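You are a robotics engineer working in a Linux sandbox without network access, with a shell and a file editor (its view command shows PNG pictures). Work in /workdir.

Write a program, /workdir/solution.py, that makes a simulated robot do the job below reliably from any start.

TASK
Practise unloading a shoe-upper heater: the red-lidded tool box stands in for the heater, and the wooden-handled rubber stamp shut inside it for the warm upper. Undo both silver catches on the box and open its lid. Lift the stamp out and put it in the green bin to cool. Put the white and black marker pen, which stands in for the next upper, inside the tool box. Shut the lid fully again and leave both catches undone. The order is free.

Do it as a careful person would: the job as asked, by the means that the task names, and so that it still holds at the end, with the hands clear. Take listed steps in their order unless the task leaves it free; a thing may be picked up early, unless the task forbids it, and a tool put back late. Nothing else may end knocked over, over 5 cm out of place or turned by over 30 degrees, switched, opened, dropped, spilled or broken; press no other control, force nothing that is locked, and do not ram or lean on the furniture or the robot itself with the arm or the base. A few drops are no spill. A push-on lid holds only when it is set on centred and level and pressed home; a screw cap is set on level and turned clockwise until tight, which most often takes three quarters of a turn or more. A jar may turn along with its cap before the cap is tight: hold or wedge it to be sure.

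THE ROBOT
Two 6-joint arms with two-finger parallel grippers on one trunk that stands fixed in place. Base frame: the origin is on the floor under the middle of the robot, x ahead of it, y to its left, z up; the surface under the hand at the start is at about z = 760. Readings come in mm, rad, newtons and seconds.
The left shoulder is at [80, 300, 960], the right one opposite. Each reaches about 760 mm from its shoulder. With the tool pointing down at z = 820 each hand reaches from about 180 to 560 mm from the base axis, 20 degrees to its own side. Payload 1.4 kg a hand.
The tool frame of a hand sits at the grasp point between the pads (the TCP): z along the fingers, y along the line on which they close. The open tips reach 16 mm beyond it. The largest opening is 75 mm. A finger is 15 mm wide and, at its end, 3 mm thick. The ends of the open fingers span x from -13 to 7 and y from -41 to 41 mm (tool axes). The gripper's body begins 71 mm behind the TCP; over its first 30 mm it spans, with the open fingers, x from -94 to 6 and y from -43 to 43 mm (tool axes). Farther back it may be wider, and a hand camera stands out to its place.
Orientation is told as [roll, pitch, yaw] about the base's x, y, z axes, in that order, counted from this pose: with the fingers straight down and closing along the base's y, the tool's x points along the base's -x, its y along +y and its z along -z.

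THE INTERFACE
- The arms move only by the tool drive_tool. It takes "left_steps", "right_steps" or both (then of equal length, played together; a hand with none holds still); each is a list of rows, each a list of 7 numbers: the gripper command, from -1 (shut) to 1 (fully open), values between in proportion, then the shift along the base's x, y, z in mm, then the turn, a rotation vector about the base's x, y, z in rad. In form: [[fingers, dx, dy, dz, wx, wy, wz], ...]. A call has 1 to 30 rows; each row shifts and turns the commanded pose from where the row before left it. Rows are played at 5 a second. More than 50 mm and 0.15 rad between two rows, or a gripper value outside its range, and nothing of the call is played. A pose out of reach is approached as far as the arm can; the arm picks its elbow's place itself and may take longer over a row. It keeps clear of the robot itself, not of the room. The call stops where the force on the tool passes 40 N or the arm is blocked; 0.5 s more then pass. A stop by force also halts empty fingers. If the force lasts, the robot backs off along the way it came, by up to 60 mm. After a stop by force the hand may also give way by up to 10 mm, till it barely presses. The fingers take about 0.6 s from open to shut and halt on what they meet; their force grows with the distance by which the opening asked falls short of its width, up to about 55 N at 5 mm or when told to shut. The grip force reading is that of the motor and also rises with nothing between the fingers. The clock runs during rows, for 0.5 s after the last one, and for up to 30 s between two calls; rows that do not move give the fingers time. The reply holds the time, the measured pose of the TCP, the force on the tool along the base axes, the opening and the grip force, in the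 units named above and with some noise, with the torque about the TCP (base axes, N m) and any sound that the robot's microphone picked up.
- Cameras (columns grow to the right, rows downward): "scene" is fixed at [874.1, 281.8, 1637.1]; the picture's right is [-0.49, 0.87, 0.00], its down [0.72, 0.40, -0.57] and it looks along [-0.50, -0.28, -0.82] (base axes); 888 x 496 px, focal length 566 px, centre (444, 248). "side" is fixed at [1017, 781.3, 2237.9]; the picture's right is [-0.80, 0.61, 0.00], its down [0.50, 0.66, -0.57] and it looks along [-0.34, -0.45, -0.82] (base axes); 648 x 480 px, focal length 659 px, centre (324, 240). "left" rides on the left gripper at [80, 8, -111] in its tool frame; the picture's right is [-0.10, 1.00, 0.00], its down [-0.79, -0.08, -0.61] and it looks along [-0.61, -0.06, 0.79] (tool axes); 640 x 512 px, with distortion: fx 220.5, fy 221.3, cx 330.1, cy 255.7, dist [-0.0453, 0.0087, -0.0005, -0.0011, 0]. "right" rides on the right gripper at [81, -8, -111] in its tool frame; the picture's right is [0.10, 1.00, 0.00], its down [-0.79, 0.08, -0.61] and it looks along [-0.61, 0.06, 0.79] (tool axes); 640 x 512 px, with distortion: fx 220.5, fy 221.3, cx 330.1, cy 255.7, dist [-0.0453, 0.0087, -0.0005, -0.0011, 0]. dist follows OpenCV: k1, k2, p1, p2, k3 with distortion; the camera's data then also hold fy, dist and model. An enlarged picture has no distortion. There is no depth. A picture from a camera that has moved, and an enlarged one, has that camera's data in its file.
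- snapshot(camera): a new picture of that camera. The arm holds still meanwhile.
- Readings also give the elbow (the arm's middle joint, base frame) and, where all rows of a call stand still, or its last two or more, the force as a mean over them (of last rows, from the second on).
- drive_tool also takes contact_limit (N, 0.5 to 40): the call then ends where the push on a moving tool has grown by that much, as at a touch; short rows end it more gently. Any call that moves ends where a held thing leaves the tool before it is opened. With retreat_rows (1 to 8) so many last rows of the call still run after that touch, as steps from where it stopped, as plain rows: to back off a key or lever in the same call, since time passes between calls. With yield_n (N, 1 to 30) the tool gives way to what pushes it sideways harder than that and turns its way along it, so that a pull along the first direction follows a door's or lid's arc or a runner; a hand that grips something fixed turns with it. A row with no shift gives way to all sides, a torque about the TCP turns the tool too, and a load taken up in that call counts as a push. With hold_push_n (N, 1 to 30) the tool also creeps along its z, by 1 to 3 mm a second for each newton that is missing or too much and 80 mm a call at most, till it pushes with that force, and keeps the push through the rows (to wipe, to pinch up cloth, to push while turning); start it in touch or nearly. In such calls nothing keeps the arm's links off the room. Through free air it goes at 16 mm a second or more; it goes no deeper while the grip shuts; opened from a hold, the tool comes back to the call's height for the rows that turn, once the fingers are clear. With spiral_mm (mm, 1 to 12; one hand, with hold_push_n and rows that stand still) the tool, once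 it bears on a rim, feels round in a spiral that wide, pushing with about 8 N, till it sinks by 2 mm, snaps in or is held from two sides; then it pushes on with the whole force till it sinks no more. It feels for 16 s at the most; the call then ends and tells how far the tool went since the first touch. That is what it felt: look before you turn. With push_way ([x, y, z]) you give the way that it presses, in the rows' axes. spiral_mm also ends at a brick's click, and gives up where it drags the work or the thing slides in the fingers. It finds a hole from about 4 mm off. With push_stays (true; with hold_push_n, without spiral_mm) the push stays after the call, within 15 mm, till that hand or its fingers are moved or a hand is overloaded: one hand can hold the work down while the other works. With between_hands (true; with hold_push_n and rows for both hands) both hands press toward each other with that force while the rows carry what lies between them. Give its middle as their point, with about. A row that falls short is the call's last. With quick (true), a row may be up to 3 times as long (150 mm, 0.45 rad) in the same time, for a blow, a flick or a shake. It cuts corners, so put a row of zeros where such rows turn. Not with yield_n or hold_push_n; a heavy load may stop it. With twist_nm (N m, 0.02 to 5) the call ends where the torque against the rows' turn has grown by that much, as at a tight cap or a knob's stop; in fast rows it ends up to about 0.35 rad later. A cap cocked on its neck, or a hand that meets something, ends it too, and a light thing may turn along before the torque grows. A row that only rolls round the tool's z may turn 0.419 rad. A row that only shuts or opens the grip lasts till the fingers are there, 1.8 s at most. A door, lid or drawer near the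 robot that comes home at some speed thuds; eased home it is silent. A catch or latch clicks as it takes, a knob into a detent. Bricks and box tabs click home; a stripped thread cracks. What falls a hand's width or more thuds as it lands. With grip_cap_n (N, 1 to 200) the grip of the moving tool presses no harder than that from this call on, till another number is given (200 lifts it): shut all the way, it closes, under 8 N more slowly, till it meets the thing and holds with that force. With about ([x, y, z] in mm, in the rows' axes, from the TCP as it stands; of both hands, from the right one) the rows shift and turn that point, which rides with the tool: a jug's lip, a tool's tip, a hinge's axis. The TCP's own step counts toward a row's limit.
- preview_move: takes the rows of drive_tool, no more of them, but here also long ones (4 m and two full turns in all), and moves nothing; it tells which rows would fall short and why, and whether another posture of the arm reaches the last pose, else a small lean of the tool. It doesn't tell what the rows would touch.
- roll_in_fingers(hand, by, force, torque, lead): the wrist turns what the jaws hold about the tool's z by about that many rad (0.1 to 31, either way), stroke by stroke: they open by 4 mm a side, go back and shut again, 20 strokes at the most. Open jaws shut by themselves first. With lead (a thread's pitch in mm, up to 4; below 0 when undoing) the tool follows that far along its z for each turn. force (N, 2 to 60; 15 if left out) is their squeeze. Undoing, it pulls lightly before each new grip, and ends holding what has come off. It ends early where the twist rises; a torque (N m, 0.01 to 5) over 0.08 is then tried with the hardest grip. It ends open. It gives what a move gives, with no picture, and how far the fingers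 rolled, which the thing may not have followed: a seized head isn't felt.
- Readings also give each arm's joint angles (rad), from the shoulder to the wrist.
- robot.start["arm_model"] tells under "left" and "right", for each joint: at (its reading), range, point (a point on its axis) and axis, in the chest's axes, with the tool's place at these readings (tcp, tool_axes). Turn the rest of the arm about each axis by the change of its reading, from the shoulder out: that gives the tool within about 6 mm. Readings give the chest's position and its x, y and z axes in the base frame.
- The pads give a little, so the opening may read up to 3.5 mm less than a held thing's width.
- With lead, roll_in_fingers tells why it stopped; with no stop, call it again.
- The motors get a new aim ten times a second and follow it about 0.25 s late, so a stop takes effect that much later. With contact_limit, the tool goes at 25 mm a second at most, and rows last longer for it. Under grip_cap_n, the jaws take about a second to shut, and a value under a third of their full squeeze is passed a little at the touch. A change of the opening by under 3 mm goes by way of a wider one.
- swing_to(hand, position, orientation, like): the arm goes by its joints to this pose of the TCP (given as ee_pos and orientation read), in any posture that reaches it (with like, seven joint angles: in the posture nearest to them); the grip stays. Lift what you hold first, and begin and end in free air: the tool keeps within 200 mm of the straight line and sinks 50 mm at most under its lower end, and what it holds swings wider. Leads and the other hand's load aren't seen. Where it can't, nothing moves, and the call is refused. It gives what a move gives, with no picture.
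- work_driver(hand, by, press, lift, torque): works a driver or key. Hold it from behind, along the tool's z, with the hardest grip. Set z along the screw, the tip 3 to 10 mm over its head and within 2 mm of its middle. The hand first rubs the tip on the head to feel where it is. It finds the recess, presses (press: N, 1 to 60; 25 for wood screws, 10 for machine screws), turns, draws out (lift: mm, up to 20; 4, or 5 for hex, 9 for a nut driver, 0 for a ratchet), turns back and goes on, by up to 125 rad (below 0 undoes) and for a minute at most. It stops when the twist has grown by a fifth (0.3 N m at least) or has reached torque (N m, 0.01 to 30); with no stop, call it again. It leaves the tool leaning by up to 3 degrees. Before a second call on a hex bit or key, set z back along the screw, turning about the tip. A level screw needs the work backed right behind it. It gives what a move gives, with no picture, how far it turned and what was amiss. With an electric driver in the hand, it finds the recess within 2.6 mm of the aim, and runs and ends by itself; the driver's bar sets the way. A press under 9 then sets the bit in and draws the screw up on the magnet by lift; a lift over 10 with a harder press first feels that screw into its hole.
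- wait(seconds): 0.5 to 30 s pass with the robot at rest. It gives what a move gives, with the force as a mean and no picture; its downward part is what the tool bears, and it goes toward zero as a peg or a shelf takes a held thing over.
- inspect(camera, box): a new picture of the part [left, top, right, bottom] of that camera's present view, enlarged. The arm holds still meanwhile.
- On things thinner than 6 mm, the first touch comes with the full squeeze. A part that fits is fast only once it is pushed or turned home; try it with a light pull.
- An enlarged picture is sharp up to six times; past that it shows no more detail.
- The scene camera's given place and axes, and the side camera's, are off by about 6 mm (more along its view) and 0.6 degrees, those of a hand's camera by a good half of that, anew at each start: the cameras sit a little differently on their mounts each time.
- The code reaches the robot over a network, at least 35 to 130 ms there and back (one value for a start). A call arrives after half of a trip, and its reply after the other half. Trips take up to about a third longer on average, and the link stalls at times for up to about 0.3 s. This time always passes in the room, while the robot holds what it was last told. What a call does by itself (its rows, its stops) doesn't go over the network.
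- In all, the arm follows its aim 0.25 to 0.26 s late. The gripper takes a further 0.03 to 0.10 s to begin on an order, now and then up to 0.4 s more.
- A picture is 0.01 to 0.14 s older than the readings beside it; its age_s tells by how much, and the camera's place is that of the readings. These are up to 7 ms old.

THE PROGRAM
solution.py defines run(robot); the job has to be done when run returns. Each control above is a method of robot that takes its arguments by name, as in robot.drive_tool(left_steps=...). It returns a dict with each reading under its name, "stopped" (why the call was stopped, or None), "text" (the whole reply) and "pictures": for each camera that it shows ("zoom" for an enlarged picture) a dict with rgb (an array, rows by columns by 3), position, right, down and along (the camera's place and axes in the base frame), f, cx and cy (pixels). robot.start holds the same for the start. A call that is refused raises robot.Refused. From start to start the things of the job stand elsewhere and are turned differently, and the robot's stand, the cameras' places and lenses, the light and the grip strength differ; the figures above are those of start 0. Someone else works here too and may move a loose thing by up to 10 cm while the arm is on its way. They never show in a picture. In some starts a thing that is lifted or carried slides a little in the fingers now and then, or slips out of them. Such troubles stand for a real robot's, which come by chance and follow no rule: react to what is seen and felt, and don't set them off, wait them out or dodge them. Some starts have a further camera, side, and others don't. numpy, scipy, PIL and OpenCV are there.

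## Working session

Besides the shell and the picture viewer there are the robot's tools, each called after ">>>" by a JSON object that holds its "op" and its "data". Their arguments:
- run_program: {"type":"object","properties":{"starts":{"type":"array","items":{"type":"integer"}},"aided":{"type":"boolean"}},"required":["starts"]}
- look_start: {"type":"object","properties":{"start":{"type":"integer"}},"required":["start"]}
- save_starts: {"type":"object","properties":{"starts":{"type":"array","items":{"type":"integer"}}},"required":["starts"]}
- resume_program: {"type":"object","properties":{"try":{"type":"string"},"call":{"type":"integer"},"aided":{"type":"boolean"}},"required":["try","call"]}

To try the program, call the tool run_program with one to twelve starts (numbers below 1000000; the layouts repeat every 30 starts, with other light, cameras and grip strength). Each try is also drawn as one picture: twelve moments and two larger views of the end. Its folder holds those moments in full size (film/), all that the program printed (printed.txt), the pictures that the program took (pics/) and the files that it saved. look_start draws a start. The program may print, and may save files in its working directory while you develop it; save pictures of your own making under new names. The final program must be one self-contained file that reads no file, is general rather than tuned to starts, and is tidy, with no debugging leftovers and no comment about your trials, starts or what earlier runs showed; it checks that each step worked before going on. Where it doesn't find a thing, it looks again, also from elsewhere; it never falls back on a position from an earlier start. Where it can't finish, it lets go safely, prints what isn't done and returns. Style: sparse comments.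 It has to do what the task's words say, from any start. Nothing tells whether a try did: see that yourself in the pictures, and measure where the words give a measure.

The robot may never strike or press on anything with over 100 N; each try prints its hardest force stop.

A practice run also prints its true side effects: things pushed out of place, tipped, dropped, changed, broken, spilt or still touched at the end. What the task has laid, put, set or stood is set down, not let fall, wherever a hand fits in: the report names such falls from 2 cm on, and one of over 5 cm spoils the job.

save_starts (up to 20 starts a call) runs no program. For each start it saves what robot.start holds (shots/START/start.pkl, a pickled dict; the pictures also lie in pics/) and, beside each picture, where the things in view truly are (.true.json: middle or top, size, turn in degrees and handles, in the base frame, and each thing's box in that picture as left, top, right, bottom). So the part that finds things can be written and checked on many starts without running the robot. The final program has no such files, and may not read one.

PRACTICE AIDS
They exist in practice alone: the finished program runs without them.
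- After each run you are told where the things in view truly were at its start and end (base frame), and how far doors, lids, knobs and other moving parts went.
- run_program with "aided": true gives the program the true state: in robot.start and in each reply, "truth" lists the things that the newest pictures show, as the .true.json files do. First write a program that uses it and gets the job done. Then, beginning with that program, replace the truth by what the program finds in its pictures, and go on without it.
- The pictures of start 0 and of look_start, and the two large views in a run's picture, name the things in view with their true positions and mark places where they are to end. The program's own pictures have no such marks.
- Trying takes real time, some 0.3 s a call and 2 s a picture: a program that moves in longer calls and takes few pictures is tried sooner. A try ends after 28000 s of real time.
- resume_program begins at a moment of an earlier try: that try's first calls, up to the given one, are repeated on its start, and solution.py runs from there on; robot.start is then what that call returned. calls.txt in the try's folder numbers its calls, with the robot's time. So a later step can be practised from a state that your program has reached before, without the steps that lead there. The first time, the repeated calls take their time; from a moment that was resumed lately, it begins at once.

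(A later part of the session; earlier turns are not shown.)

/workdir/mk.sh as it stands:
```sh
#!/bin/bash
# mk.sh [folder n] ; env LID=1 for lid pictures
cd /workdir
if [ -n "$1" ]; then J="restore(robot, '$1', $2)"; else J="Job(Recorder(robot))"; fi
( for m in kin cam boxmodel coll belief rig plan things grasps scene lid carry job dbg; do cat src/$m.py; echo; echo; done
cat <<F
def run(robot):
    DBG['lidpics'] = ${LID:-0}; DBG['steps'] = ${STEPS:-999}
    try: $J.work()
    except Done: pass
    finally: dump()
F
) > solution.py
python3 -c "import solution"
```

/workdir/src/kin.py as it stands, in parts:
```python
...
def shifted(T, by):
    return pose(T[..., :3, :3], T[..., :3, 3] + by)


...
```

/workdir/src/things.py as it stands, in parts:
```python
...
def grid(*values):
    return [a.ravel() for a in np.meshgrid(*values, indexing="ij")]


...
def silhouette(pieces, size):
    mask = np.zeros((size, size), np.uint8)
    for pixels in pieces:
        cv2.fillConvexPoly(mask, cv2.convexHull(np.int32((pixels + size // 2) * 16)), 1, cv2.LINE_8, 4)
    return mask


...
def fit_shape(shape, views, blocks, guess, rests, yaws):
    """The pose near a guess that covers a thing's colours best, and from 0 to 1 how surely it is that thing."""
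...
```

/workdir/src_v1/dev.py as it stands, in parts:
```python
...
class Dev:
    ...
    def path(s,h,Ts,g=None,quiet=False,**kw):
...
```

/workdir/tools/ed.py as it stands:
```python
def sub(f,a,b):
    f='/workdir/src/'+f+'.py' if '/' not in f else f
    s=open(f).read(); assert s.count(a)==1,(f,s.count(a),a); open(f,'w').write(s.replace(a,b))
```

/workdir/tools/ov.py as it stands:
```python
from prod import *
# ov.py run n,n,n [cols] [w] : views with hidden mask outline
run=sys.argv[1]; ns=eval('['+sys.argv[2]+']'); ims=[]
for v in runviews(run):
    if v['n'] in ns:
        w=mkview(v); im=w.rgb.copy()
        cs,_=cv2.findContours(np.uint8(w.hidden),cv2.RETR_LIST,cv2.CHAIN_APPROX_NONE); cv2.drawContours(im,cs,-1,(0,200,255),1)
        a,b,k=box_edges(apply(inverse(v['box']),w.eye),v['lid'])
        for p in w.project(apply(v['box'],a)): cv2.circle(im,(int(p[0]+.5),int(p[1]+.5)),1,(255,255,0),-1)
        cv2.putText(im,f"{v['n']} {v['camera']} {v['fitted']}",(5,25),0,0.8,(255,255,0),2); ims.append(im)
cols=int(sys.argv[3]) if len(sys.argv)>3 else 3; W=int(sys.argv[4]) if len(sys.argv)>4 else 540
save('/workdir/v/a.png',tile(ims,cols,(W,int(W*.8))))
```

>>> {"op": "run_program", "data": {"starts": [2,3,4,5,7,8], "aided": true}}

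```text
start 2: the program ran to its end; ended at 448 s after 261 calls; force stops 0; side effects: none; picture: runs/027_start2/film.png
truly, at the start (base frame, mm): left tool box catch middle [539.0, 256.0, 880.0], turned to 0.1 degrees (shut 0.0, open 80.0); right tool box catch middle [381.0, 97.0, 880.0], turned to 0.1 degrees (shut 0.0, open 80.0); tool box lid middle [539.0, 97.0, 927.0], turned to -0.0 degrees (shut 0.0, open 105.0); rubber stamp middle [506.0, 60.0, 803.0], turned -135.0 degrees; counting bin middle [293.0, -103.0, 795.0], turned 14.0 degrees; marker pen middle [538.0, -134.0, 769.0], turned 35.0 degrees; tool box middle [539.0, 97.0, 821.0], turned -135.0 degrees; ink pad middle [403.0, -332.0, 768.0], turned -135.0 degrees; battery fan speed dial middle [547.0, -433.0, 807.0], turned to 0.0 degrees (shut 0.0, open 120.0); battery fan middle [541.0, -503.0, 959.0], turned 175.0 degrees; battery fan vanes middle [544.0, -462.0, 1025.0], turned to 0.0 degrees (shut 0.0, open 180.0); paper packing slip middle [125.0, -175.0, 760.0], its own corners [[137.0, -85.0, 761.0], [36.0, -193.0, 760.0], [113.0, -265.0, 760.0], [214.0, -156.0, 761.0]], 100% lying open; reject bin middle [697.0, -378.0, 805.0], turned -135.0 degrees; rusty small nut middle [693.0, -403.0, 769.0], turned -90.0 degrees; rusty lock nut middle [711.0, -364.0, 770.0], turned -115.0 degrees; small washer middle [743.0, -238.0, 765.0], turned -106.0 degrees
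truly, at the end (base frame, mm): left tool box catch middle [498.0, 293.0, 854.0], turned to 80.0 degrees (shut 0.0, open 80.0); right tool box catch middle [347.0, 126.0, 854.0], turned to 80.0 degrees (shut 0.0, open 80.0); tool box lid middle [516.0, 125.0, 927.0], turned to -0.0 degrees (shut 0.0, open 105.0); rubber stamp middle [327.0, -83.0, 780.0], turned -68.0 degrees; counting bin middle [324.0, -84.0, 795.0], turned 20.0 degrees; tool box middle [515.0, 126.0, 821.0], turned -132.0 degrees; battery fan vanes middle [544.0, -462.0, 1025.0], turned to 0.0 degrees (shut 0.0, open 180.0); ink pad middle [403.0, -332.0, 768.0], turned -135.0 degrees; battery fan middle [541.0, -503.0, 959.0], turned 175.0 degrees; battery fan speed dial middle [547.0, -433.0, 807.0], turned to 0.0 degrees (shut 0.0, open 120.0); paper packing slip middle [125.0, -175.0, 760.0], its own corners [[137.0, -85.0, 761.0], [36.0, -193.0, 760.0], [113.0, -265.0, 760.0], [214.0, -156.0, 761.0]], 100% lying open
truly, parts that move: left tool box catch turns from 0 (shut) to 80 (open) degrees: 0.1 at the start, 0.1 to 80 on the way, 80 at the end; right tool box catch turns from 0 (shut) to 80 (open) degrees: 0.1 at the start, 0.1 to 80 on the way, 80 at the end; tool box lid turns from 0 (shut) to 105 (open) degrees: -0 at the start, -0 to 105 on the way, -0 at the end; battery fan speed dial turns from 0 (shut) to 120 (open) degrees: 0 at the start, 0 to 0 on the way, 0 at the end; battery fan vanes turns from 0 (shut) to 180 (open) degrees: 0 at the start, 0 to 0 on the way, 0 at the end
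While moving the stamp from the tool box to the green bin: the left arm was stopped: stopped in row 27 (left hand): the held thing left the tool; the commanded pose is now the measured one.
While moving the stamp from the tool box to the green bin: the grip missed the stamp.

start 3: the program ran to its end; ended at 277 s after 180 calls; force stops 0; side effects: none; picture: runs/027_start3/film.png
truly, at the start (base frame, mm): left tool box catch middle [574.0, 220.0, 880.0], turned to 0.1 degrees (shut 0.0, open 80.0); right tool box catch middle [416.0, 62.0, 880.0], turned to 0.1 degrees (shut 0.0, open 80.0); tool box lid middle [575.0, 62.0, 927.0], turned to -0.0 degrees (shut 0.0, open 105.0); counting bin middle [359.0, -156.0, 795.0], turned -126.0 degrees; marker pen middle [523.0, -242.0, 769.0], turned -1.0 degrees; tool box middle [575.0, 62.0, 821.0], turned -135.0 degrees; ink pad middle [438.0, -368.0, 768.0], turned -135.0 degrees; battery fan speed dial middle [582.0, -469.0, 807.0], turned to 0.0 degrees (shut 0.0, open 120.0); paper packing slip middle [161.0, -210.0, 760.0], its own corners [[173.0, -120.0, 761.0], [72.0, -228.0, 760.0], [148.0, -300.0, 760.0], [249.0, -192.0, 761.0]], 100% lying open; battery fan middle [576.0, -539.0, 959.0], turned 175.0 degrees; battery fan vanes middle [579.0, -497.0, 1025.0], turned to 0.0 degrees (shut 0.0, open 180.0); reject bin middle [732.0, -414.0, 805.0], turned -135.0 degrees; rusty small nut middle [728.0, -438.0, 769.0], turned -90.0 degrees; small washer middle [788.0, -302.0, 765.0], turned -113.0 degrees; small washer middle [807.0, -292.0, 766.0], turned -105.0 degrees; small washer middle [810.0, -270.0, 765.0], turned -88.0 degrees
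truly, at the end (base frame, mm): left tool box catch middle [559.0, 235.0, 854.0], turned to 80.0 degrees (shut 0.0, open 80.0); right tool box catch middle [399.0, 78.0, 854.0], turned to 80.0 degrees (shut 0.0, open 80.0); tool box lid middle [567.0, 67.0, 927.0], turned to -0.0 degrees (shut 0.0, open 105.0); rubber stamp middle [358.0, -157.0, 803.0], turned -124.0 degrees; counting bin middle [358.0, -156.0, 795.0], turned -126.0 degrees; tool box middle [567.0, 67.0, 821.0], turned -135.0 degrees; battery fan vanes middle [579.0, -497.0, 1025.0], turned to 0.0 degrees (shut 0.0, open 180.0); ink pad middle [438.0, -368.0, 768.0], turned -135.0 degrees; battery fan middle [576.0, -539.0, 959.0], turned 175.0 degrees; battery fan speed dial middle [582.0, -469.0, 807.0], turned to 0.0 degrees (shut 0.0, open 120.0); paper packing slip middle [161.0, -210.0, 760.0], its own corners [[173.0, -120.0, 761.0], [72.0, -228.0, 760.0], [148.0, -300.0, 760.0], [249.0, -192.0, 761.0]], 100% lying open
truly, parts that move: left tool box catch turns from 0 (shut) to 80 (open) degrees: 0.1 at the start, -0 to 80 on the way, 80 at the end; right tool box catch turns from 0 (shut) to 80 (open) degrees: 0.1 at the start, 0 to 80 on the way, 80 at the end; tool box lid turns from 0 (shut) to 105 (open) degrees: -0 at the start, -0 to 105 on the way, -0 at the end; battery fan speed dial turns from 0 (shut) to 120 (open) degrees: 0 at the start, 0 to 0 on the way, 0 at the end; battery fan vanes turns from 0 (shut) to 180 (open) degrees: 0 at the start, 0 to 0 on the way, 0 at the end

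start 4: the program ran to its end; ended at 278 s after 189 calls; force stops 0; side effects: none; picture: runs/027_start4/film.png
truly, at the start (base frame, mm): left tool box catch middle [500.0, 212.0, 880.0], turned to 0.1 degrees (shut 0.0, open 80.0); right tool box catch middle [500.0, -12.0, 880.0], turned to 0.1 degrees (shut 0.0, open 80.0); tool box lid middle [613.0, 100.0, 927.0], turned to -0.0 degrees (shut 0.0, open 105.0); counting bin middle [514.0, -222.0, 795.0], turned -16.0 degrees; marker pen middle [717.0, -194.0, 769.0], turned 87.0 degrees; tool box middle [612.0, 100.0, 821.0], turned -90.0 degrees; paper packing slip middle [512.0, -385.0, 760.0], its own corners [[457.0, -313.0, 761.0], [462.0, -461.0, 760.0], [567.0, -457.0, 760.0], [562.0, -309.0, 761.0]], 100% lying open; washer middle [701.0, 475.0, 771.0], turned 116.0 degrees; washer middle [706.0, 467.0, 772.0], turned 11.0 degrees; washer middle [697.0, 483.0, 771.0], turned -77.0 degrees; washer middle [693.0, 492.0, 768.0], turned 35.0 degrees; washer middle [683.0, 514.0, 772.0], turned -119.0 degrees; washer middle [719.0, 458.0, 768.0], turned 80.0 degrees; washer middle [695.0, 519.0, 768.0], turned -68.0 degrees; washer middle [690.0, 527.0, 770.0], turned 5.0 degrees; washer middle [717.0, 499.0, 770.0], turned -127.0 degrees
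truly, at the end (base frame, mm): left tool box catch middle [480.0, 213.0, 854.0], turned to 80.0 degrees (shut 0.0, open 80.0); right tool box catch middle [481.0, -11.0, 854.0], turned to 80.0 degrees (shut 0.0, open 80.0); tool box lid middle [606.0, 101.0, 927.0], turned to -0.0 degrees (shut 0.0, open 105.0); rubber stamp middle [512.0, -224.0, 803.0], turned -88.0 degrees; counting bin middle [514.0, -222.0, 795.0], turned -16.0 degrees; tool box middle [606.0, 101.0, 821.0], turned -90.0 degrees; paper packing slip middle [512.0, -385.0, 760.0], its own corners [[457.0, -313.0, 761.0], [462.0, -461.0, 760.0], [567.0, -457.0, 760.0], [562.0, -309.0, 761.0]], 100% lying open
truly, parts that move: left tool box catch turns from 0 (shut) to 80 (open) degrees: 0.1 at the start, 0 to 80 on the way, 80 at the end; right tool box catch turns from 0 (shut) to 80 (open) degrees: 0.1 at the start, -0 to 80 on the way, 80 at the end; tool box lid turns from 0 (shut) to 105 (open) degrees: -0 at the start, -0 to 105 on the way, -0 at the end; battery fan vanes turns from 0 (shut) to 180 (open) degrees: 0 at the start, 0 to 0 on the way, 0 at the end; battery fan speed dial turns from 0 (shut) to 120 (open) degrees: 0 at the start, 0 to 0 on the way, 0 at the end

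start 5: the program ran to its end; ended at 288 s after 194 calls; force stops 0; side effects: none; picture: runs/027_start5/film.png
truly, at the start (base frame, mm): left tool box catch middle [610.0, 185.0, 880.0], turned to 0.1 degrees (shut 0.0, open 80.0); right tool box catch middle [451.0, 27.0, 880.0], turned to 0.1 degrees (shut 0.0, open 80.0); tool box lid middle [610.0, 26.0, 927.0], turned to -0.0 degrees (shut 0.0, open 105.0); counting bin middle [368.0, -141.0, 795.0], turned 58.0 degrees; marker pen middle [454.0, -256.0, 769.0], turned 30.0 degrees; tool box middle [610.0, 27.0, 821.0], turned -135.0 degrees; ink pad middle [474.0, -403.0, 768.0], turned -135.0 degrees; paper packing slip middle [196.0, -245.0, 760.0], its own corners [[208.0, -155.0, 761.0], [107.0, -264.0, 760.0], [184.0, -335.0, 760.0], [285.0, -227.0, 761.0]], 100% lying open; battery fan speed dial middle [617.0, -504.0, 807.0], turned to 0.0 degrees (shut 0.0, open 120.0); battery fan middle [611.0, -574.0, 959.0], turned 175.0 degrees; battery fan vanes middle [615.0, -533.0, 1025.0], turned to 0.0 degrees (shut 0.0, open 180.0); reject bin middle [767.0, -449.0, 805.0], turned -135.0 degrees; rusty small nut middle [764.0, -474.0, 769.0], turned -90.0 degrees; rusty lock nut middle [781.0, -435.0, 770.0], turned -115.0 degrees; small washer middle [823.0, -338.0, 765.0], turned -113.0 degrees
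truly, at the end (base frame, mm): left tool box catch middle [572.0, 198.0, 854.0], turned to 80.0 degrees (shut 0.0, open 80.0); right tool box catch middle [406.0, 48.0, 854.0], turned to 80.0 degrees (shut 0.0, open 80.0); tool box lid middle [573.0, 30.0, 927.0], turned to -0.0 degrees (shut 0.0, open 105.0); rubber stamp middle [368.0, -142.0, 803.0], turned -118.0 degrees; counting bin middle [366.0, -143.0, 795.0], turned 58.0 degrees; tool box middle [573.0, 30.0, 821.0], turned -138.0 degrees; battery fan vanes middle [615.0, -533.0, 1025.0], turned to 0.0 degrees (shut 0.0, open 180.0); ink pad middle [474.0, -403.0, 768.0], turned -135.0 degrees; paper packing slip middle [196.0, -245.0, 760.0], its own corners [[208.0, -155.0, 761.0], [107.0, -264.0, 760.0], [184.0, -335.0, 760.0], [285.0, -227.0, 761.0]], 100% lying open; battery fan middle [611.0, -574.0, 959.0], turned 175.0 degrees; battery fan speed dial middle [617.0, -504.0, 807.0], turned to 0.0 degrees (shut 0.0, open 120.0)
truly, parts that move: left tool box catch turns from 0 (shut) to 80 (open) degrees: 0.1 at the start, -0 to 80 on the way, 80 at the end; right tool box catch turns from 0 (shut) to 80 (open) degrees: 0.1 at the start, 0 to 80 on the way, 80 at the end; tool box lid turns from 0 (shut) to 105 (open) degrees: -0 at the start, -0 to 105 on the way, -0 at the end; battery fan speed dial turns from 0 (shut) to 120 (open) degrees: 0 at the start, 0 to 0 on the way, 0 at the end; battery fan vanes turns from 0 (shut) to 180 (open) degrees: 0 at the start, 0 to 0 on the way, 0 at the end

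start 7: the program ran to its end; ended at 271 s after 178 calls; force stops 0; side effects: none; picture: runs/027_start7/film.png
truly, at the start (base frame, mm): left tool box catch middle [610.0, 185.0, 880.0], turned to 0.1 degrees (shut 0.0, open 80.0); right tool box catch middle [451.0, 27.0, 880.0], turned to 0.1 degrees (shut 0.0, open 80.0); tool box lid middle [610.0, 26.0, 927.0], turned to -0.0 degrees (shut 0.0, open 105.0); counting bin middle [359.0, -151.0, 795.0], turned 138.0 degrees; marker pen middle [581.0, -238.0, 769.0], turned 36.0 degrees; tool box middle [610.0, 27.0, 821.0], turned -135.0 degrees; ink pad middle [474.0, -403.0, 768.0], turned -135.0 degrees; paper packing slip middle [196.0, -245.0, 760.0], its own corners [[208.0, -155.0, 761.0], [107.0, -264.0, 760.0], [184.0, -335.0, 760.0], [285.0, -227.0, 761.0]], 100% lying open; battery fan speed dial middle [617.0, -504.0, 807.0], turned to 0.0 degrees (shut 0.0, open 120.0); battery fan middle [611.0, -574.0, 959.0], turned 175.0 degrees; battery fan vanes middle [615.0, -533.0, 1025.0], turned to 0.0 degrees (shut 0.0, open 180.0); reject bin middle [767.0, -449.0, 805.0], turned -135.0 degrees; rusty small nut middle [764.0, -474.0, 769.0], turned -90.0 degrees; rusty lock nut middle [781.0, -435.0, 770.0], turned -115.0 degrees; small washer middle [814.0, -309.0, 765.0], turned -106.0 degrees; small washer middle [826.0, -289.0, 766.0], turned -81.0 degrees
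truly, at the end (base frame, mm): left tool box catch middle [592.0, 203.0, 854.0], turned to 80.0 degrees (shut 0.0, open 80.0); right tool box catch middle [431.0, 47.0, 854.0], turned to 80.0 degrees (shut 0.0, open 80.0); tool box lid middle [599.0, 34.0, 927.0], turned to -0.0 degrees (shut 0.0, open 105.0); rubber stamp middle [356.0, -149.0, 803.0], turned -152.0 degrees; counting bin middle [356.0, -149.0, 795.0], turned 137.0 degrees; marker pen middle [581.0, -238.0, 769.0], turned 36.0 degrees; tool box middle [599.0, 35.0, 821.0], turned -136.0 degrees; battery fan vanes middle [615.0, -533.0, 1025.0], turned to 0.0 degrees (shut 0.0, open 180.0); ink pad middle [474.0, -403.0, 768.0], turned -135.0 degrees; paper packing slip middle [196.0, -245.0, 760.0], its own corners [[208.0, -155.0, 761.0], [107.0, -264.0, 760.0], [184.0, -335.0, 760.0], [285.0, -227.0, 761.0]], 100% lying open; battery fan middle [611.0, -574.0, 959.0], turned 175.0 degrees; battery fan speed dial middle [617.0, -504.0, 807.0], turned to 0.0 degrees (shut 0.0, open 120.0)
truly, parts that move: left tool box catch turns from 0 (shut) to 80 (open) degrees: 0.1 at the start, 0.1 to 80 on the way, 80 at the end; right tool box catch turns from 0 (shut) to 80 (open) degrees: 0.1 at the start, 0.1 to 80 on the way, 80 at the end; tool box lid turns from 0 (shut) to 105 (open) degrees: -0 at the start, -0 to 105 on the way, -0 at the end; battery fan speed dial turns from 0 (shut) to 120 (open) degrees: 0 at the start, 0 to 0 on the way, 0 at the end; battery fan vanes turns from 0 (shut) to 180 (open) degrees: 0 at the start, 0 to 0 on the way, 0 at the end
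While putting the marker pen in the tool box: the marker pen is no longer where it was.
While putting the marker pen in the tool box: the marker pen is no longer where it was.
While putting the marker pen in the tool box: the marker pen is no longer where it was.
While putting the marker pen in the tool box: the marker pen is no longer where it was.
While putting the marker pen in the tool box: the marker pen is no longer where it was.
Not done: putting the marker pen in the tool box.

start 8: the program ran to its end; ended at 298 s after 193 calls; force stops 0; side effects: none; picture: runs/027_start8/film.png
truly, at the start (base frame, mm): left tool box catch middle [574.0, 220.0, 880.0], turned to 0.1 degrees (shut 0.0, open 80.0); right tool box catch middle [416.0, 62.0, 880.0], turned to 0.1 degrees (shut 0.0, open 80.0); tool box lid middle [575.0, 62.0, 927.0], turned to -0.0 degrees (shut 0.0, open 105.0); rubber stamp middle [541.0, 25.0, 803.0], turned -135.0 degrees; counting bin middle [310.0, -121.0, 795.0], turned -157.0 degrees; marker pen middle [544.0, -231.0, 769.0], turned -100.0 degrees; tool box middle [575.0, 62.0, 821.0], turned -135.0 degrees; ink pad middle [438.0, -368.0, 768.0], turned -135.0 degrees; battery fan speed dial middle [582.0, -469.0, 807.0], turned to 0.0 degrees (shut 0.0, open 120.0); paper packing slip middle [161.0, -210.0, 760.0], its own corners [[173.0, -120.0, 761.0], [72.0, -228.0, 760.0], [148.0, -300.0, 760.0], [249.0, -192.0, 761.0]], 100% lying open; battery fan middle [576.0, -539.0, 959.0], turned 175.0 degrees; battery fan vanes middle [579.0, -497.0, 1025.0], turned to 0.0 degrees (shut 0.0, open 180.0); reject bin middle [732.0, -414.0, 805.0], turned -135.0 degrees; rusty small nut middle [728.0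, -438.0, 769.0], turned -90.0 degrees; small washer middle [788.0, -302.0, 765.0], turned -113.0 degrees; small washer middle [807.0, -292.0, 766.0], turned -105.0 degrees
truly, at the end (base frame, mm): left tool box catch middle [558.0, 236.0, 854.0], turned to 80.0 degrees (shut 0.0, open 80.0); right tool box catch middle [399.0, 79.0, 854.0], turned to 80.0 degrees (shut 0.0, open 80.0); tool box lid middle [566.0, 68.0, 927.0], turned to -0.0 degrees (shut 0.0, open 105.0); rubber stamp middle [310.0, -122.0, 803.0], turned -164.0 degrees; counting bin middle [310.0, -121.0, 795.0], turned -157.0 degrees; tool box middle [566.0, 68.0, 821.0], turned -136.0 degrees; battery fan vanes middle [579.0, -497.0, 1025.0], turned to 0.0 degrees (shut 0.0, open 180.0); ink pad middle [438.0, -368.0, 768.0], turned -135.0 degrees; battery fan middle [576.0, -539.0, 959.0], turned 175.0 degrees; battery fan speed dial middle [582.0, -469.0, 807.0], turned to 0.0 degrees (shut 0.0, open 120.0); paper packing slip middle [161.0, -210.0, 760.0], its own corners [[173.0, -120.0, 761.0], [72.0, -228.0, 760.0], [148.0, -300.0, 760.0], [249.0, -192.0, 761.0]], 100% lying open
truly, parts that move: left tool box catch turns from 0 (shut) to 80 (open) degrees: 0.1 at the start, 0 to 80 on the way, 80 at the end; right tool box catch turns from 0 (shut) to 80 (open) degrees: 0.1 at the start, -0 to 80 on the way, 80 at the end; tool box lid turns from 0 (shut) to 105 (open) degrees: -0 at the start, -0 to 105 on the way, -0 at the end; battery fan speed dial turns from 0 (shut) to 120 (open) degrees: 0 at the start, 0 to 0 on the way, 0 at the end; battery fan vanes turns from 0 (shut) to 180 (open) degrees: 0 at the start, 0 to 0 on the way, 0 at the end
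```

```bash
cd /workdir; ./sm 27
```

```text
-- 027_start2
23 gripped 19.3 [1.3 0.4 -1.8];37 set down [-0.6 0.7 -2.1] [5.5 3.5 7.8];80 stroke left [0 90 0 0 72];123 gripped 29.6 [-1.9 0.9 -1];125 heard thud;125 stopped stopped in row 27 (left hand): the held thing left the tool; th;125 TROUBLE the left arm was stopped: stopped in row 27 (left hand): the he;143 gripped 2.6 [-2 0.8 4.4];145 TROUBLE the grip missed the stamp;159 gripped 30.6 [0.8 -1.4 0.3];171 set down [0.2 -0.2 -1.2] [4.4 2.3 6.9];189 gripped 16.1 [-0.1 -0.4 -1.8];205 taken 17.2 15.5 [5.4 1.7 -1.3] [-2.1 0.3 -9.1];220 set down [0.5 -1.8 1.1] [-0.1 -2.5 9.2];226 stroke left [0 90 0 10 72];253 heard thud;
-- 027_start3
50 stroke left [0 -90 0 0 72];90 gripped 29.9 [1.1 -0.9 -0.4];99 set down [0.8 -3.5 2] [3.5 -8.5 16.5];118 gripped 15.6 [2.2 -0.5 -2.2];127 taken 16.8 15.6 [-0.1 -0.6 5.5] [0.1 -1.3 3.8];139 set down [0.4 1.3 -0.9] [3.4 0 6.2];145 stroke left [0 -90 0 0 80];170 heard thud;
-- 027_start4
47 stroke left [0 90 0 0 80];92 gripped 28.9 [-1.5 0.7 -6];102 set down [-1.7 -1.2 -6] [-1.7 -0 2.9];119 gripped 15.7 [1.7 -1.2 -0.3];131 taken 15.9 15.7 [1.5 2.7 3.5] [-0.3 0.5 -6.1];147 set down [0.5 1.9 -2.1] [6.9 0.3 13.2];153 stroke left [0 90 0 0 88];
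-- 027_start5
49 stroke left [0 -90 0 0 88];95 gripped 29.7 [0.7 -1.2 3.2];106 set down [-2 -0.7 0.8] [3.9 0.9 10.5];128 gripped 19.0 [-3.3 -0.3 -4.4];139 taken 16.2 19.0 [-0.1 -0.4 3.5] [-1.5 -1.2 -4.4];151 set down [-1.5 -1.2 -0.9] [4.4 -5.5 16.9];157 stroke right [155 90 30 20 72];189 heard thud;
-- 027_start7
46 stroke left [0 -90 0 0 88];91 gripped 29.8 [1.1 0.4 3.9];105 set down [-0.3 -2.2 2.9] [2.6 -6.5 17.6];118 again marker pen False;118 TROUBLE the marker pen is no longer where it was;124 again marker pen False;124 TROUBLE the marker pen is no longer where it was;130 again marker pen False;130 TROUBLE the marker pen is no longer where it was;136 again marker pen False;136 TROUBLE the marker pen is no longer where it was;142 again marker pen False;142 TROUBLE the marker pen is no longer where it was;142 stroke left [155 -90 0 0 88];
-- 027_start8
52 stroke left [0 -90 0 0 80];93 gripped 29.0 [0.2 -0.5 -3];107 set down [-0.6 0.5 -1.2] [-1.4 -1.3 7.9];126 gripped 16.8 [-1.6 -0.4 -1];135 taken 15.6 16.5 [-2.9 1.7 0.9] [1.5 -2.9 3.3];152 set down [3.5 -0.1 2.2] [8.9 -2.1 16.3];158 stroke left [0 -90 0 0 80];183 heard thud;
```

```bash
cd /workdir && ./nn 27.2 80 | grep -E "place_box|@" | cut -c1-110; echo; ./nn 27.5 157 | grep -E "place_box|@"| cut -c1-110; grep "cheapest the lid" runs/027_start[57]/notes.txt; ./nn 27.7 112 124 | grep -v "green"; cd tools; python3 ov.py 27.7 117,118,120
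```

```text
89 @ ('lift', 4) tip [-0.1 -105.9 135.8] depth 0 a 3.2 lag [-9.9 -25.9] 74.9 
90 @ ('lift', 10) tip [-0.7 -101.7 157.7] depth 0 a 9.2 lag [-3 -12.9] 74.9 
91 @ ('lift', 20) tip [-0.2 -92 191.3] depth 0 a 18.8 lag [-4.6 -14] 74.9 
92 @ ('carry', 32, 14) tip [-1.1 -58.4 233.3] depth 13 a 31.6 lag [-3.5 -17.4] 74.9 
93 @ ('carry', 44, (20)) tip [-1.9 -26.1 269.5] depth 17 a 44.2 lag [-4.6 -9.2] 57.9 
94 @ ('carry', 54, (20)) tip [-1 1.3 295.1] depth 16 a 54.5 lag [-3 -10] 40.1 
95 @ ('carry', 62, (20)) tip [-1.2 24.8 309.3] depth 20 a 61.0 lag [-3.5 -9.7] 24.6 
96 @ pinch tip [-1.7 26.1 309.5] depth 21 a 61.1 lag [-1.4 -13.1] 17.3 
97 @ ('swing', 72, (26.0)) tip [-1.7 63.9 327.7] depth 1 a 78.1 lag [-4.3 -0.2] 9.0 
98 @ ('swing', 80, (26.0)) tip [-1.4 92 333.5] depth 6 a 84.6 lag [-5.1 4.8] 8.3 
99 @ ('swing', 90.5, (27.05)) tip [-2.6 129.8 332.9] depth 12 a 93.2 lag [-5.5 4.5] 8.7 
100 @ ('swing', 101, (28.0)) tip [-2.9 167.6 324.2] depth 11 a 104.1 lag [-4.5 1.7] 8.4 
106 place_box [3, 3, 0.012] box [536.3 100] -134.7 true [537 99] -135.0 [80.0, 80.0, 105.0]
231 @ pinch tip [-2.5 185.6 314.9] depth 34 a 103.4 lag [-3 -2.2] 10.6 
232 @ ('swing', 100, 23) tip [-5.8 163 323.2] depth 27 a 98.6 lag [3.3 -6.7] 10.5 
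233 @ ('swing', 94, 23) tip [-4.9 142.1 328.6] depth 20 a 94.6 lag [3.4 -4] 10.6 
234 @ ('swing', 86, 23) tip [-4.3 112.6 333.6] depth 7 a 89.9 lag [2.3 -0.3] 10.7 
236 @ ('swing', 75, 23) tip [-2.4 75.1 331.5] depth 0 a 81.5 lag [3.1 4.6] 10.2 
237 @ ('swing', 64, 23) tip [-1.3 39.1 320.4] depth 3 a 70.4 lag [4.6 3.1] 10.7 
238 @ ('swing', 56, 23) tip [-0.8 14.9 305.9] depth 13 a 60.0 lag [4.7 3.6] 13.5 
239 @ ('swing', 50, 23) tip [-0.6 -1.6 294.8] depth 13 a 54.6 lag [4.8 7.5] 17.3 
241 @ loose tip [-0.7 2.3 267.7] depth 51 a 42.0 lag [3.2 -11.1] 70.7 
242 @ ('carry', 30, (51)) tip [1.1 -20.7 225.4] depth 53 a 30.5 lag [4.5 -14.2] 71.0 
243 @ ('carry', 20, (53)) tip [1.8 -34.9 191.7] depth 53 a 22.3 lag [1.9 -2.3] 71.0 
244 @ ('carry', 12, (53)) tip [2.5 -45 159.8] depth 53 a 14.1 lag [-0.2 -3.5] 71.0 
246 place_box [3, 3, 0.012] box [535.9 102] -134.6 true [537 100] -135.0 [80.0, 80.0, 13.5]
247 @ ('carry', 9, 15) tip [5.7 -81.4 158.8] depth 17 a 11.0 lag [1.8 -10.7] 70.8 
248 @ ('carry', 4, 10) tip [6.6 -88.7 142.7] depth 13 a 6.2 lag [1.1 -4.6] 70.8 
249 @ ('carry', 2, 3) tip [5.8 -97.3 135] depth 5 a 3.4 lag [0.7 -3.5] 70.6 
250 @ ('carry', 2, -7) tip [5 -106.2 136.2] depth 0 a 3.3 lag [1.3 -10.3] 70.3 
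251 @ down tip [5.9 -109.1 123.5] depth 0 a -0.1 lag [-2.1 6.3] 70.3 
256 place_box [15, 15, 0.06] box [517.9 126] -132.0 true [517.2 123.9] -132.0 [80.0, 80.0, -0.0]

163 @ pinch tip [144.2 186.2 311.4] depth 67 a 95.7 lag [-1.7 -2] 14.6 
164 @ ('swing', 100, 23) tip [143.6 159.9 321.7] depth 49 a 92.6 lag [3.7 -7.2] 13.5 
165 @ ('swing', 94, 23) tip [145.7 137.1 327.4] depth 42 a 87.9 lag [1.5 -4.5] 13.5 
166 @ ('swing', 86, 23) tip [148.3 108.6 330.3] depth 36 a 81.5 lag [0.5 2.3] 13.5 
168 @ ('swing', 75, 23) tip [148.9 73.7 327.9] depth 25 a 74.7 lag [3.7 5.7] 13.5 
169 @ ('swing', 64, 23) tip [148.9 39.8 318.2] depth 17 a 67.0 lag [5.4 8.7] 14.1 
170 @ ('swing', 56, 23) tip [147.9 18.9 306.3] depth 20 a 59.8 lag [8.4 6.1] 15.5 
171 @ ('swing', 50, 23) tip [148.3 5.2 297.7] depth 18 a 55.9 lag [11.2 11.7] 19.9 
173 @ loose tip [146.2 5.4 272.3] depth 58 a 43.4 lag [-0.9 -7.8] 70.0 
174 @ ('carry', 30, (58)) tip [130.6 -22.3 225.1] depth 59 a 30.3 lag [2.7 -9.2] 70.1 
175 @ ('carry', 20, (59)) tip [127.9 -38 185.7] depth 60 a 20.5 lag [2.8 -9.9] 70.1 
176 @ ('carry', 12, (60)) tip [125.8 -49.8 161.3] depth 55 a 13.9 lag [-1.8 -3.8] 70.4 
178 place_box [3, 3, 0.012] box [612.7 24.4] -135.3 true [607 28] -135.0 [80.0, 80.0, 13.0]
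179 @ ('carry', 9, 15) tip [144.4 -81.7 152.3] depth 21 a 9.2 lag [4.4 -15.4] 70.0 
180 @ ('carry', 4, 10) tip [147.5 -89 141.2] depth 14 a 5.7 lag [3.4 -4.3] 70.0 
181 @ ('carry', 1, 3) tip [151.4 -94.7 131] depth 8 a 2.5 lag [3.8 -1.9] 69.9 
182 @ ('carry', 1, -7) tip [155.2 -102.7 131.7] depth 0 a 2.1 lag [3.9 -10.1] 69.9 
183 @ down tip [154.7 -103.4 128.9] depth 0 a 1.4 lag [3.8 17.3] 69.7 
188 place_box [15, 15, 0.06] box [580.3 22.4] -137.9 true [575.1 27.8] -138.0 [80.0, 80.0, 1.6]
runs/027_start5/notes.txt:49    cheapest the lid is out of reach [inf, 2.7, 2.8, 3.4, inf, 9.0, 9.4, 9.9]
runs/027_start5/notes.txt:157    cheapest the lid is out of reach [inf, 5.8]
runs/027_start7/notes.txt:46    cheapest the lid is out of reach [inf, 2.5, 2.8, 3.4, inf, 9.0, 9.4, 9.9]
runs/027_start7/notes.txt:142    cheapest the lid is out of reach [2.2, 5.8]
115 marker pen [590.8 -226.6 769] match 0.66 share 0.54 [573]
115 marker pen [590.3 -227.1 769] match 0.65 share 0.53 [533]
115 again marker pen [194 173.8 9] up 1.0 err [9.3 10.9 0] yaw 1
115 grasp right 8711 [-34.5 0 40.7] z [-6.5 0.2 -7.6] y [-1.4 -9.9 0.9]
118 marker pen [592.3 -227.1 769] match 0.57 share 0.59 [412]
118 marker pen [586.8 -231.3 769] match 0.57 share 0.59 [428]
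118 again marker pen False
118 TROUBLE the marker pen is no longer where it was
118 == checkpoint
121 marker pen [585.9 -233.5 769] match 0.79 share 0.68 [814]
121 marker pen [156.9 -168.7 769] match 0.54 share 0.32 [84]
121 seek marker pen [201.7 175.2 9] up 1.0 err [4.9 4.5 0] yaw 1
121 == checkpoint
121 grasp right 8697 [-34.5 0 39.5] z [-6.4 0.9 -7.7] y [-1.4 -9.9 0]
124 marker pen [594.8 -226.6 769] match 0.56 share 0.59 [434]
124 marker pen [588.7 -231.4 769] match 0.56 share 0.58 [418]
124 again marker pen False
124 TROUBLE the marker pen is no longer where it was
124 == checkpoint
```

View /workdir/v/a.png

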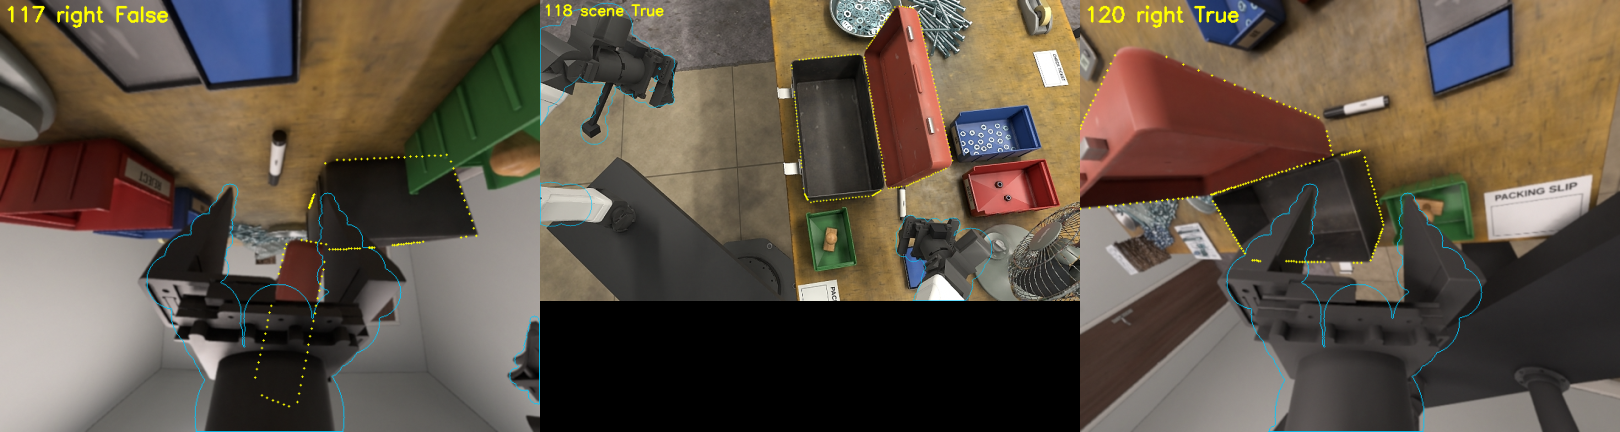

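```bash
cd /workdir && python3 - <<'E'
import sys; sys.path.insert(0,'tools')
from ed import sub
sub('things','''        return [silhouette([p[:, :2] / p[:, 2:] * self.focal for p in pieces], self.size) for pieces in local]
''','''        masks = [silhouette([p[:, :2] / p[:, 2:] * self.focal for p in pieces], self.size) for pieces in local]
        return [mask * (sum(masks) == 1) for mask in masks]
''')
sub('things','''        masks = self.masks(T)
        around''','''        leeway = np.stack(grid([0, -3, 3, -6, 6], [0, -3, 3, -6, 6]), 1) @ self.into[:2, :3]
        masks = self.masks(max(shifted(T, leeway), key=self.score))
        around''')
sub('things','''def fit_shape(shape, views, blocks, guess, rests, yaws):''','''def fit_shape(shape, views, blocks, guess, rests, yaws, least_match):''')
sub('things','match > 0.6 and','match > least_match and')
sub('things','shape.rests, yaws)','shape.rests, yaws, 0.64)')
sub('things','[rest], [0.0])','[rest], [0.0], 0.55)')
E
LID=1 STEPS=1 ./mk.sh 027_start2 226; (cd tools; python3 ev2.py 23,27 PEN 420 > /tmp/ev.txt 2>&1 &) 
```

```text
(no output)
```

>>> {"op": "resume_program", "data": {"try": "027_start2", "call": 226, "aided": true}}

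```text
start 2: the program ran to its end; ended at 449 s after 56 calls; force stops 0; side effects: none; picture: runs/028_start2/film.png
truly, at the start (base frame, mm): left tool box catch middle [539.0, 256.0, 880.0], turned to 0.1 degrees (shut 0.0, open 80.0); right tool box catch middle [381.0, 97.0, 880.0], turned to 0.1 degrees (shut 0.0, open 80.0); tool box lid middle [539.0, 97.0, 927.0], turned to -0.0 degrees (shut 0.0, open 105.0); rubber stamp middle [506.0, 60.0, 803.0], turned -135.0 degrees; counting bin middle [293.0, -103.0, 795.0], turned 14.0 degrees; marker pen middle [538.0, -134.0, 769.0], turned 35.0 degrees; tool box middle [539.0, 97.0, 821.0], turned -135.0 degrees; ink pad middle [403.0, -332.0, 768.0], turned -135.0 degrees; battery fan speed dial middle [547.0, -433.0, 807.0], turned to 0.0 degrees (shut 0.0, open 120.0); battery fan middle [541.0, -503.0, 959.0], turned 175.0 degrees; battery fan vanes middle [544.0, -462.0, 1025.0], turned to 0.0 degrees (shut 0.0, open 180.0); paper packing slip middle [125.0, -175.0, 760.0], its own corners [[137.0, -85.0, 761.0], [36.0, -193.0, 760.0], [113.0, -265.0, 760.0], [214.0, -156.0, 761.0]], 100% lying open; reject bin middle [697.0, -378.0, 805.0], turned -135.0 degrees; rusty small nut middle [693.0, -403.0, 769.0], turned -90.0 degrees; rusty lock nut middle [711.0, -364.0, 770.0], turned -115.0 degrees; small washer middle [743.0, -238.0, 765.0], turned -106.0 degrees
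truly, at the end (base frame, mm): left tool box catch middle [496.0, 291.0, 854.0], turned to 80.0 degrees (shut 0.0, open 80.0); right tool box catch middle [347.0, 124.0, 854.0], turned to 80.0 degrees (shut 0.0, open 80.0); tool box lid middle [515.0, 124.0, 927.0], turned to -0.0 degrees (shut 0.0, open 105.0); rubber stamp middle [327.0, -83.0, 780.0], turned -68.0 degrees; counting bin middle [324.0, -84.0, 795.0], turned 20.0 degrees; tool box middle [515.0, 124.0, 821.0], turned -132.0 degrees; battery fan vanes middle [544.0, -462.0, 1025.0], turned to 0.0 degrees (shut 0.0, open 180.0); ink pad middle [403.0, -332.0, 768.0], turned -135.0 degrees; battery fan middle [541.0, -503.0, 959.0], turned 175.0 degrees; battery fan speed dial middle [547.0, -433.0, 807.0], turned to 0.0 degrees (shut 0.0, open 120.0); paper packing slip middle [125.0, -175.0, 760.0], its own corners [[137.0, -85.0, 761.0], [36.0, -193.0, 760.0], [113.0, -265.0, 760.0], [214.0, -156.0, 761.0]], 100% lying open
truly, parts that move: left tool box catch turns from 0 (shut) to 80 (open) degrees: 0.1 at the start, 0.1 to 80 on the way, 80 at the end; right tool box catch turns from 0 (shut) to 80 (open) degrees: 0.1 at the start, 0.1 to 80 on the way, 80 at the end; tool box lid turns from 0 (shut) to 105 (open) degrees: -0 at the start, -0 to 105 on the way, -0 at the end; battery fan speed dial turns from 0 (shut) to 120 (open) degrees: 0 at the start, 0 to 0 on the way, 0 at the end; battery fan vanes turns from 0 (shut) to 180 (open) degrees: 0 at the start, 0 to 0 on the way, 0 at the end
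```

```bash
cd /workdir && ./nn 28 250; LID=1 STEPS=1 ./mk.sh 027_start5 157
```

```text
250 @ ('swing', 56, 23) tip [-2.6 15.9 307.8] depth 10 a 61.3 lag [5.7 5.5] 13.4 true [537 99] -135.0 [80.0, 80.0, 57.7]
252 @ ('swing', 50, 23) tip [-2.4 -1.1 295.1] depth 13 a 54.7 lag [5.2 7.8] 17.7 true [537 100] -135.0 [80.0, 80.0, 52.5]
255 @ loose tip [-2.8 1.4 275.1] depth 43 a 44.8 lag [1.6 -3.8] 70.0 true [537 100] -135.0 [80.0, 80.0, 42.4]
257 @ ('carry', 30, (43)) tip [0.1 -29.3 225.6] depth 44 a 30.5 lag [4 -14.6] 70.0 true [537 100] -135.0 [80.0, 80.0, 28.9]
259 @ ('carry', 20, (44)) tip [1.2 -45.8 190.4] depth 43 a 21.4 lag [0 -5.7] 70.0 true [537 100] -135.0 [80.0, 80.0, 20.8]
261 @ ('carry', 12, (43)) tip [1.5 -53.6 165.1] depth 43 a 14.8 lag [0.6 -1.1] 70.0 true [536 100] -135.0 [80.0, 80.0, 14.4]
263 place_box [3, 3, 0.012] box [535.8 102] -134.6 true [536 100] -135.0 [80.0, 80.0, 14.4]
263 half 13.432174794829526 box [535.8 102] -134.6 true [536 100] -135.0 [80.0, 80.0, 14.4]
265 @ ('carry', 9, 15) tip [5.3 -82.1 157.1] depth 17 a 10.5 lag [1.1 -13.4] 70.0 true [520.2 119.9] -132.0 [80.0, 80.0, 11.8]
267 @ ('carry', 4, 10) tip [5.1 -89.5 142.9] depth 12 a 6.2 lag [0.3 -4.8] 70.0 true [520.2 119.9] -132.0 [80.0, 80.0, 7.8]
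269 @ ('carry', 2, 3) tip [5.3 -98.1 134.8] depth 4 a 3.3 lag [-0.3 -4.1] 70.0 true [520.2 119.9] -132.0 [80.0, 80.0, 5.1]
271 @ ('carry', 2, -7) tip [5.1 -107.1 135.2] depth 0 a 3.0 lag [1 -9.9] 70.0 true [520.2 119.9] -132.0 [80.0, 80.0, 4.4]
273 @ down tip [4.5 -109.4 124.5] depth 0 a 0.1 lag [-2.7 6] 69.5 true [520.2 119.9] -132.0 [80.0, 80.0, 1.7]
275 heard thud
278 read_lid [0.95, 0.02]
278 place_box [15, 15, 0.06] box [517.8 125] -131.5 true [517.2 122.9] -132.0 [80.0, 80.0, -0.0]
280 catch 112.0 0.85 box [517.4 124.8] -131.5 true [517.2 122.9] -132.0 [80.0, 80.0, -0.0]
282 catch -112.0 0.78 box [517.1 125.1] -131.5 true [517.2 122.9] -132.0 [80.0, 80.0, -0.0]
282 == checkpoint
```

>>> {"op": "resume_program", "data": {"try": "027_start5", "call": 157, "aided": true}}

```text
start 5: the program ran to its end; ended at 287 s after 53 calls; force stops 0; side effects: none; picture: runs/029_start5/film.png
truly, at the start (base frame, mm): left tool box catch middle [610.0, 185.0, 880.0], turned to 0.1 degrees (shut 0.0, open 80.0); right tool box catch middle [451.0, 27.0, 880.0], turned to 0.1 degrees (shut 0.0, open 80.0); tool box lid middle [610.0, 26.0, 927.0], turned to -0.0 degrees (shut 0.0, open 105.0); counting bin middle [368.0, -141.0, 795.0], turned 58.0 degrees; marker pen middle [454.0, -256.0, 769.0], turned 30.0 degrees; tool box middle [610.0, 27.0, 821.0], turned -135.0 degrees; ink pad middle [474.0, -403.0, 768.0], turned -135.0 degrees; paper packing slip middle [196.0, -245.0, 760.0], its own corners [[208.0, -155.0, 761.0], [107.0, -264.0, 760.0], [184.0, -335.0, 760.0], [285.0, -227.0, 761.0]], 100% lying open; battery fan speed dial middle [617.0, -504.0, 807.0], turned to 0.0 degrees (shut 0.0, open 120.0); battery fan middle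 [611.0, -574.0, 959.0], turned 175.0 degrees; battery fan vanes middle [615.0, -533.0, 1025.0], turned to 0.0 degrees (shut 0.0, open 180.0); reject bin middle [767.0, -449.0, 805.0], turned -135.0 degrees; rusty small nut middle [764.0, -474.0, 769.0], turned -90.0 degrees; rusty lock nut middle [781.0, -435.0, 770.0], turned -115.0 degrees; small washer middle [823.0, -338.0, 765.0], turned -113.0 degrees
truly, at the end (base frame, mm): left tool box catch middle [580.0, 199.0, 854.0], turned to 80.0 degrees (shut 0.0, open 80.0); right tool box catch middle [413.0, 49.0, 854.0], turned to 80.0 degrees (shut 0.0, open 80.0); tool box lid middle [580.0, 30.0, 927.0], turned to -0.0 degrees (shut 0.0, open 105.0); rubber stamp middle [370.0, -141.0, 803.0], turned -117.0 degrees; counting bin middle [367.0, -142.0, 795.0], turned 58.0 degrees; tool box middle [580.0, 31.0, 821.0], turned -138.0 degrees; battery fan vanes middle [615.0, -533.0, 1025.0], turned to 0.0 degrees (shut 0.0, open 180.0); ink pad middle [474.0, -403.0, 768.0], turned -135.0 degrees; paper packing slip middle [196.0, -245.0, 760.0], its own corners [[208.0, -155.0, 761.0], [107.0, -264.0, 760.0], [184.0, -335.0, 760.0], [285.0, -227.0, 761.0]], 100% lying open; battery fan middle [611.0, -574.0, 959.0], turned 175.0 degrees; battery fan speed dial middle [617.0, -504.0, 807.0], turned to 0.0 degrees (shut 0.0, open 120.0); washer middle [936.0, 220.0, 772.0], turned -34.0 degrees; washer middle [938.0, 229.0, 771.0], turned 71.0 degrees; washer middle [939.0, 204.0, 768.0], turned 35.0 degrees; washer middle [940.0, 237.0, 771.0], turned -122.0 degrees; washer middle [944.0, 247.0, 768.0], turned -10.0 degrees
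truly, parts that move: left tool box catch turns from 0 (shut) to 80 (open) degrees: 0.1 at the start, -0 to 80 on the way, 80 at the end; right tool box catch turns from 0 (shut) to 80 (open) degrees: 0.1 at the start, 0 to 80 on the way, 80 at the end; tool box lid turns from 0 (shut) to 105 (open) degrees: -0 at the start, -0 to 105 on the way, -0 at the end; battery fan speed dial turns from 0 (shut) to 120 (open) degrees: 0 at the start, 0 to 0 on the way, 0 at the end; battery fan vanes turns from 0 (shut) to 180 (open) degrees: 0 at the start, 0 to 0 on the way, 0 at the end
```

```bash
cd /workdir && ./nn 29 178; tail -2 /tmp/ev.txt
```

```text
179 @ ('swing', 50, 23) tip [148.1 6.4 299] depth 17 a 56.6 lag [12.4 12.9] 19.7 true [607 28] -135.0 [80.0, 80.0, 54.6]
182 @ loose tip [146.6 6.2 273.5] depth 57 a 44.0 lag [-1.2 -6.5] 69.4 true [607 28] -135.0 [80.0, 80.0, 44.3]
184 @ ('carry', 30, (57)) tip [130 -22.3 224.6] depth 59 a 30.2 lag [3.7 -9.9] 69.8 true [607 28] -135.0 [80.0, 80.0, 28.5]
186 @ ('carry', 20, (59)) tip [127.6 -37.7 186.7] depth 60 a 20.8 lag [2.8 -9.1] 69.8 true [607 28] -135.0 [80.0, 80.0, 19.5]
188 @ ('carry', 12, (60)) tip [126.4 -48.1 163] depth 56 a 14.5 lag [-0.2 -2.2] 70.0 true [607 27] -135.0 [80.0, 80.0, 13.8]
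190 place_box [3, 3, 0.012] box [613.1 24] -135.1 true [607 27] -135.0 [80.0, 80.0, 13.8]
190 half 13.063567798177324 box [613.1 24] -135.1 true [607 27] -135.0 [80.0, 80.0, 13.8]
192 @ ('carry', 9, 15) tip [145 -81.6 152] depth 21 a 9.2 lag [4.5 -15.9] 69.7 true [606 28] -135.0 [80.0, 80.0, 9.0]
194 @ ('carry', 4, 10) tip [148.4 -88.4 141.6] depth 15 a 5.9 lag [4.1 -4] 69.7 true [606 28] -135.0 [80.0, 80.0, 5.9]
196 @ ('carry', 1, 3) tip [151.8 -94.7 130.8] depth 9 a 2.5 lag [4.3 -3.1] 69.5 true [606 28] -135.0 [80.0, 80.0, 2.7]
198 @ ('carry', 1, -7) tip [156.3 -102.5 131.1] depth 0 a 1.9 lag [4.4 -10.9] 69.5 true [605 28] -135.0 [80.0, 80.0, 1.9]
200 @ down tip [156.1 -103.7 128.6] depth 0 a 1.3 lag [3.6 16.6] 68.9 true [605 28] -135.0 [80.0, 80.0, 1.9]
205 read_lid [0.95, 0.11]
205 place_box [15, 15, 0.06] box [587.7 23] -137.9 true [583.1 28.8] -138.0 [80.0, 80.0, 1.4]
206 heard thud
208 catch 112.0 0.9 box [587.9 23.1] -137.9 true [582.1 28.8] -138.0 [80.0, 80.0, -0.0]
210 catch -112.0 0.81 box [587.9 23.1] -137.9 true [582.1 28.8] -138.0 [80.0, 80.0, -0.0]
210 == checkpoint
true [0.58 0.59 0.59 0.6  0.62 0.63 0.67 0.68 0.7  0.71 0.71 0.72] 76
false [0.9  0.9  0.77 0.72 0.63 0.63 0.61 0.61 0.61 0.6  0.57 0.54]
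```

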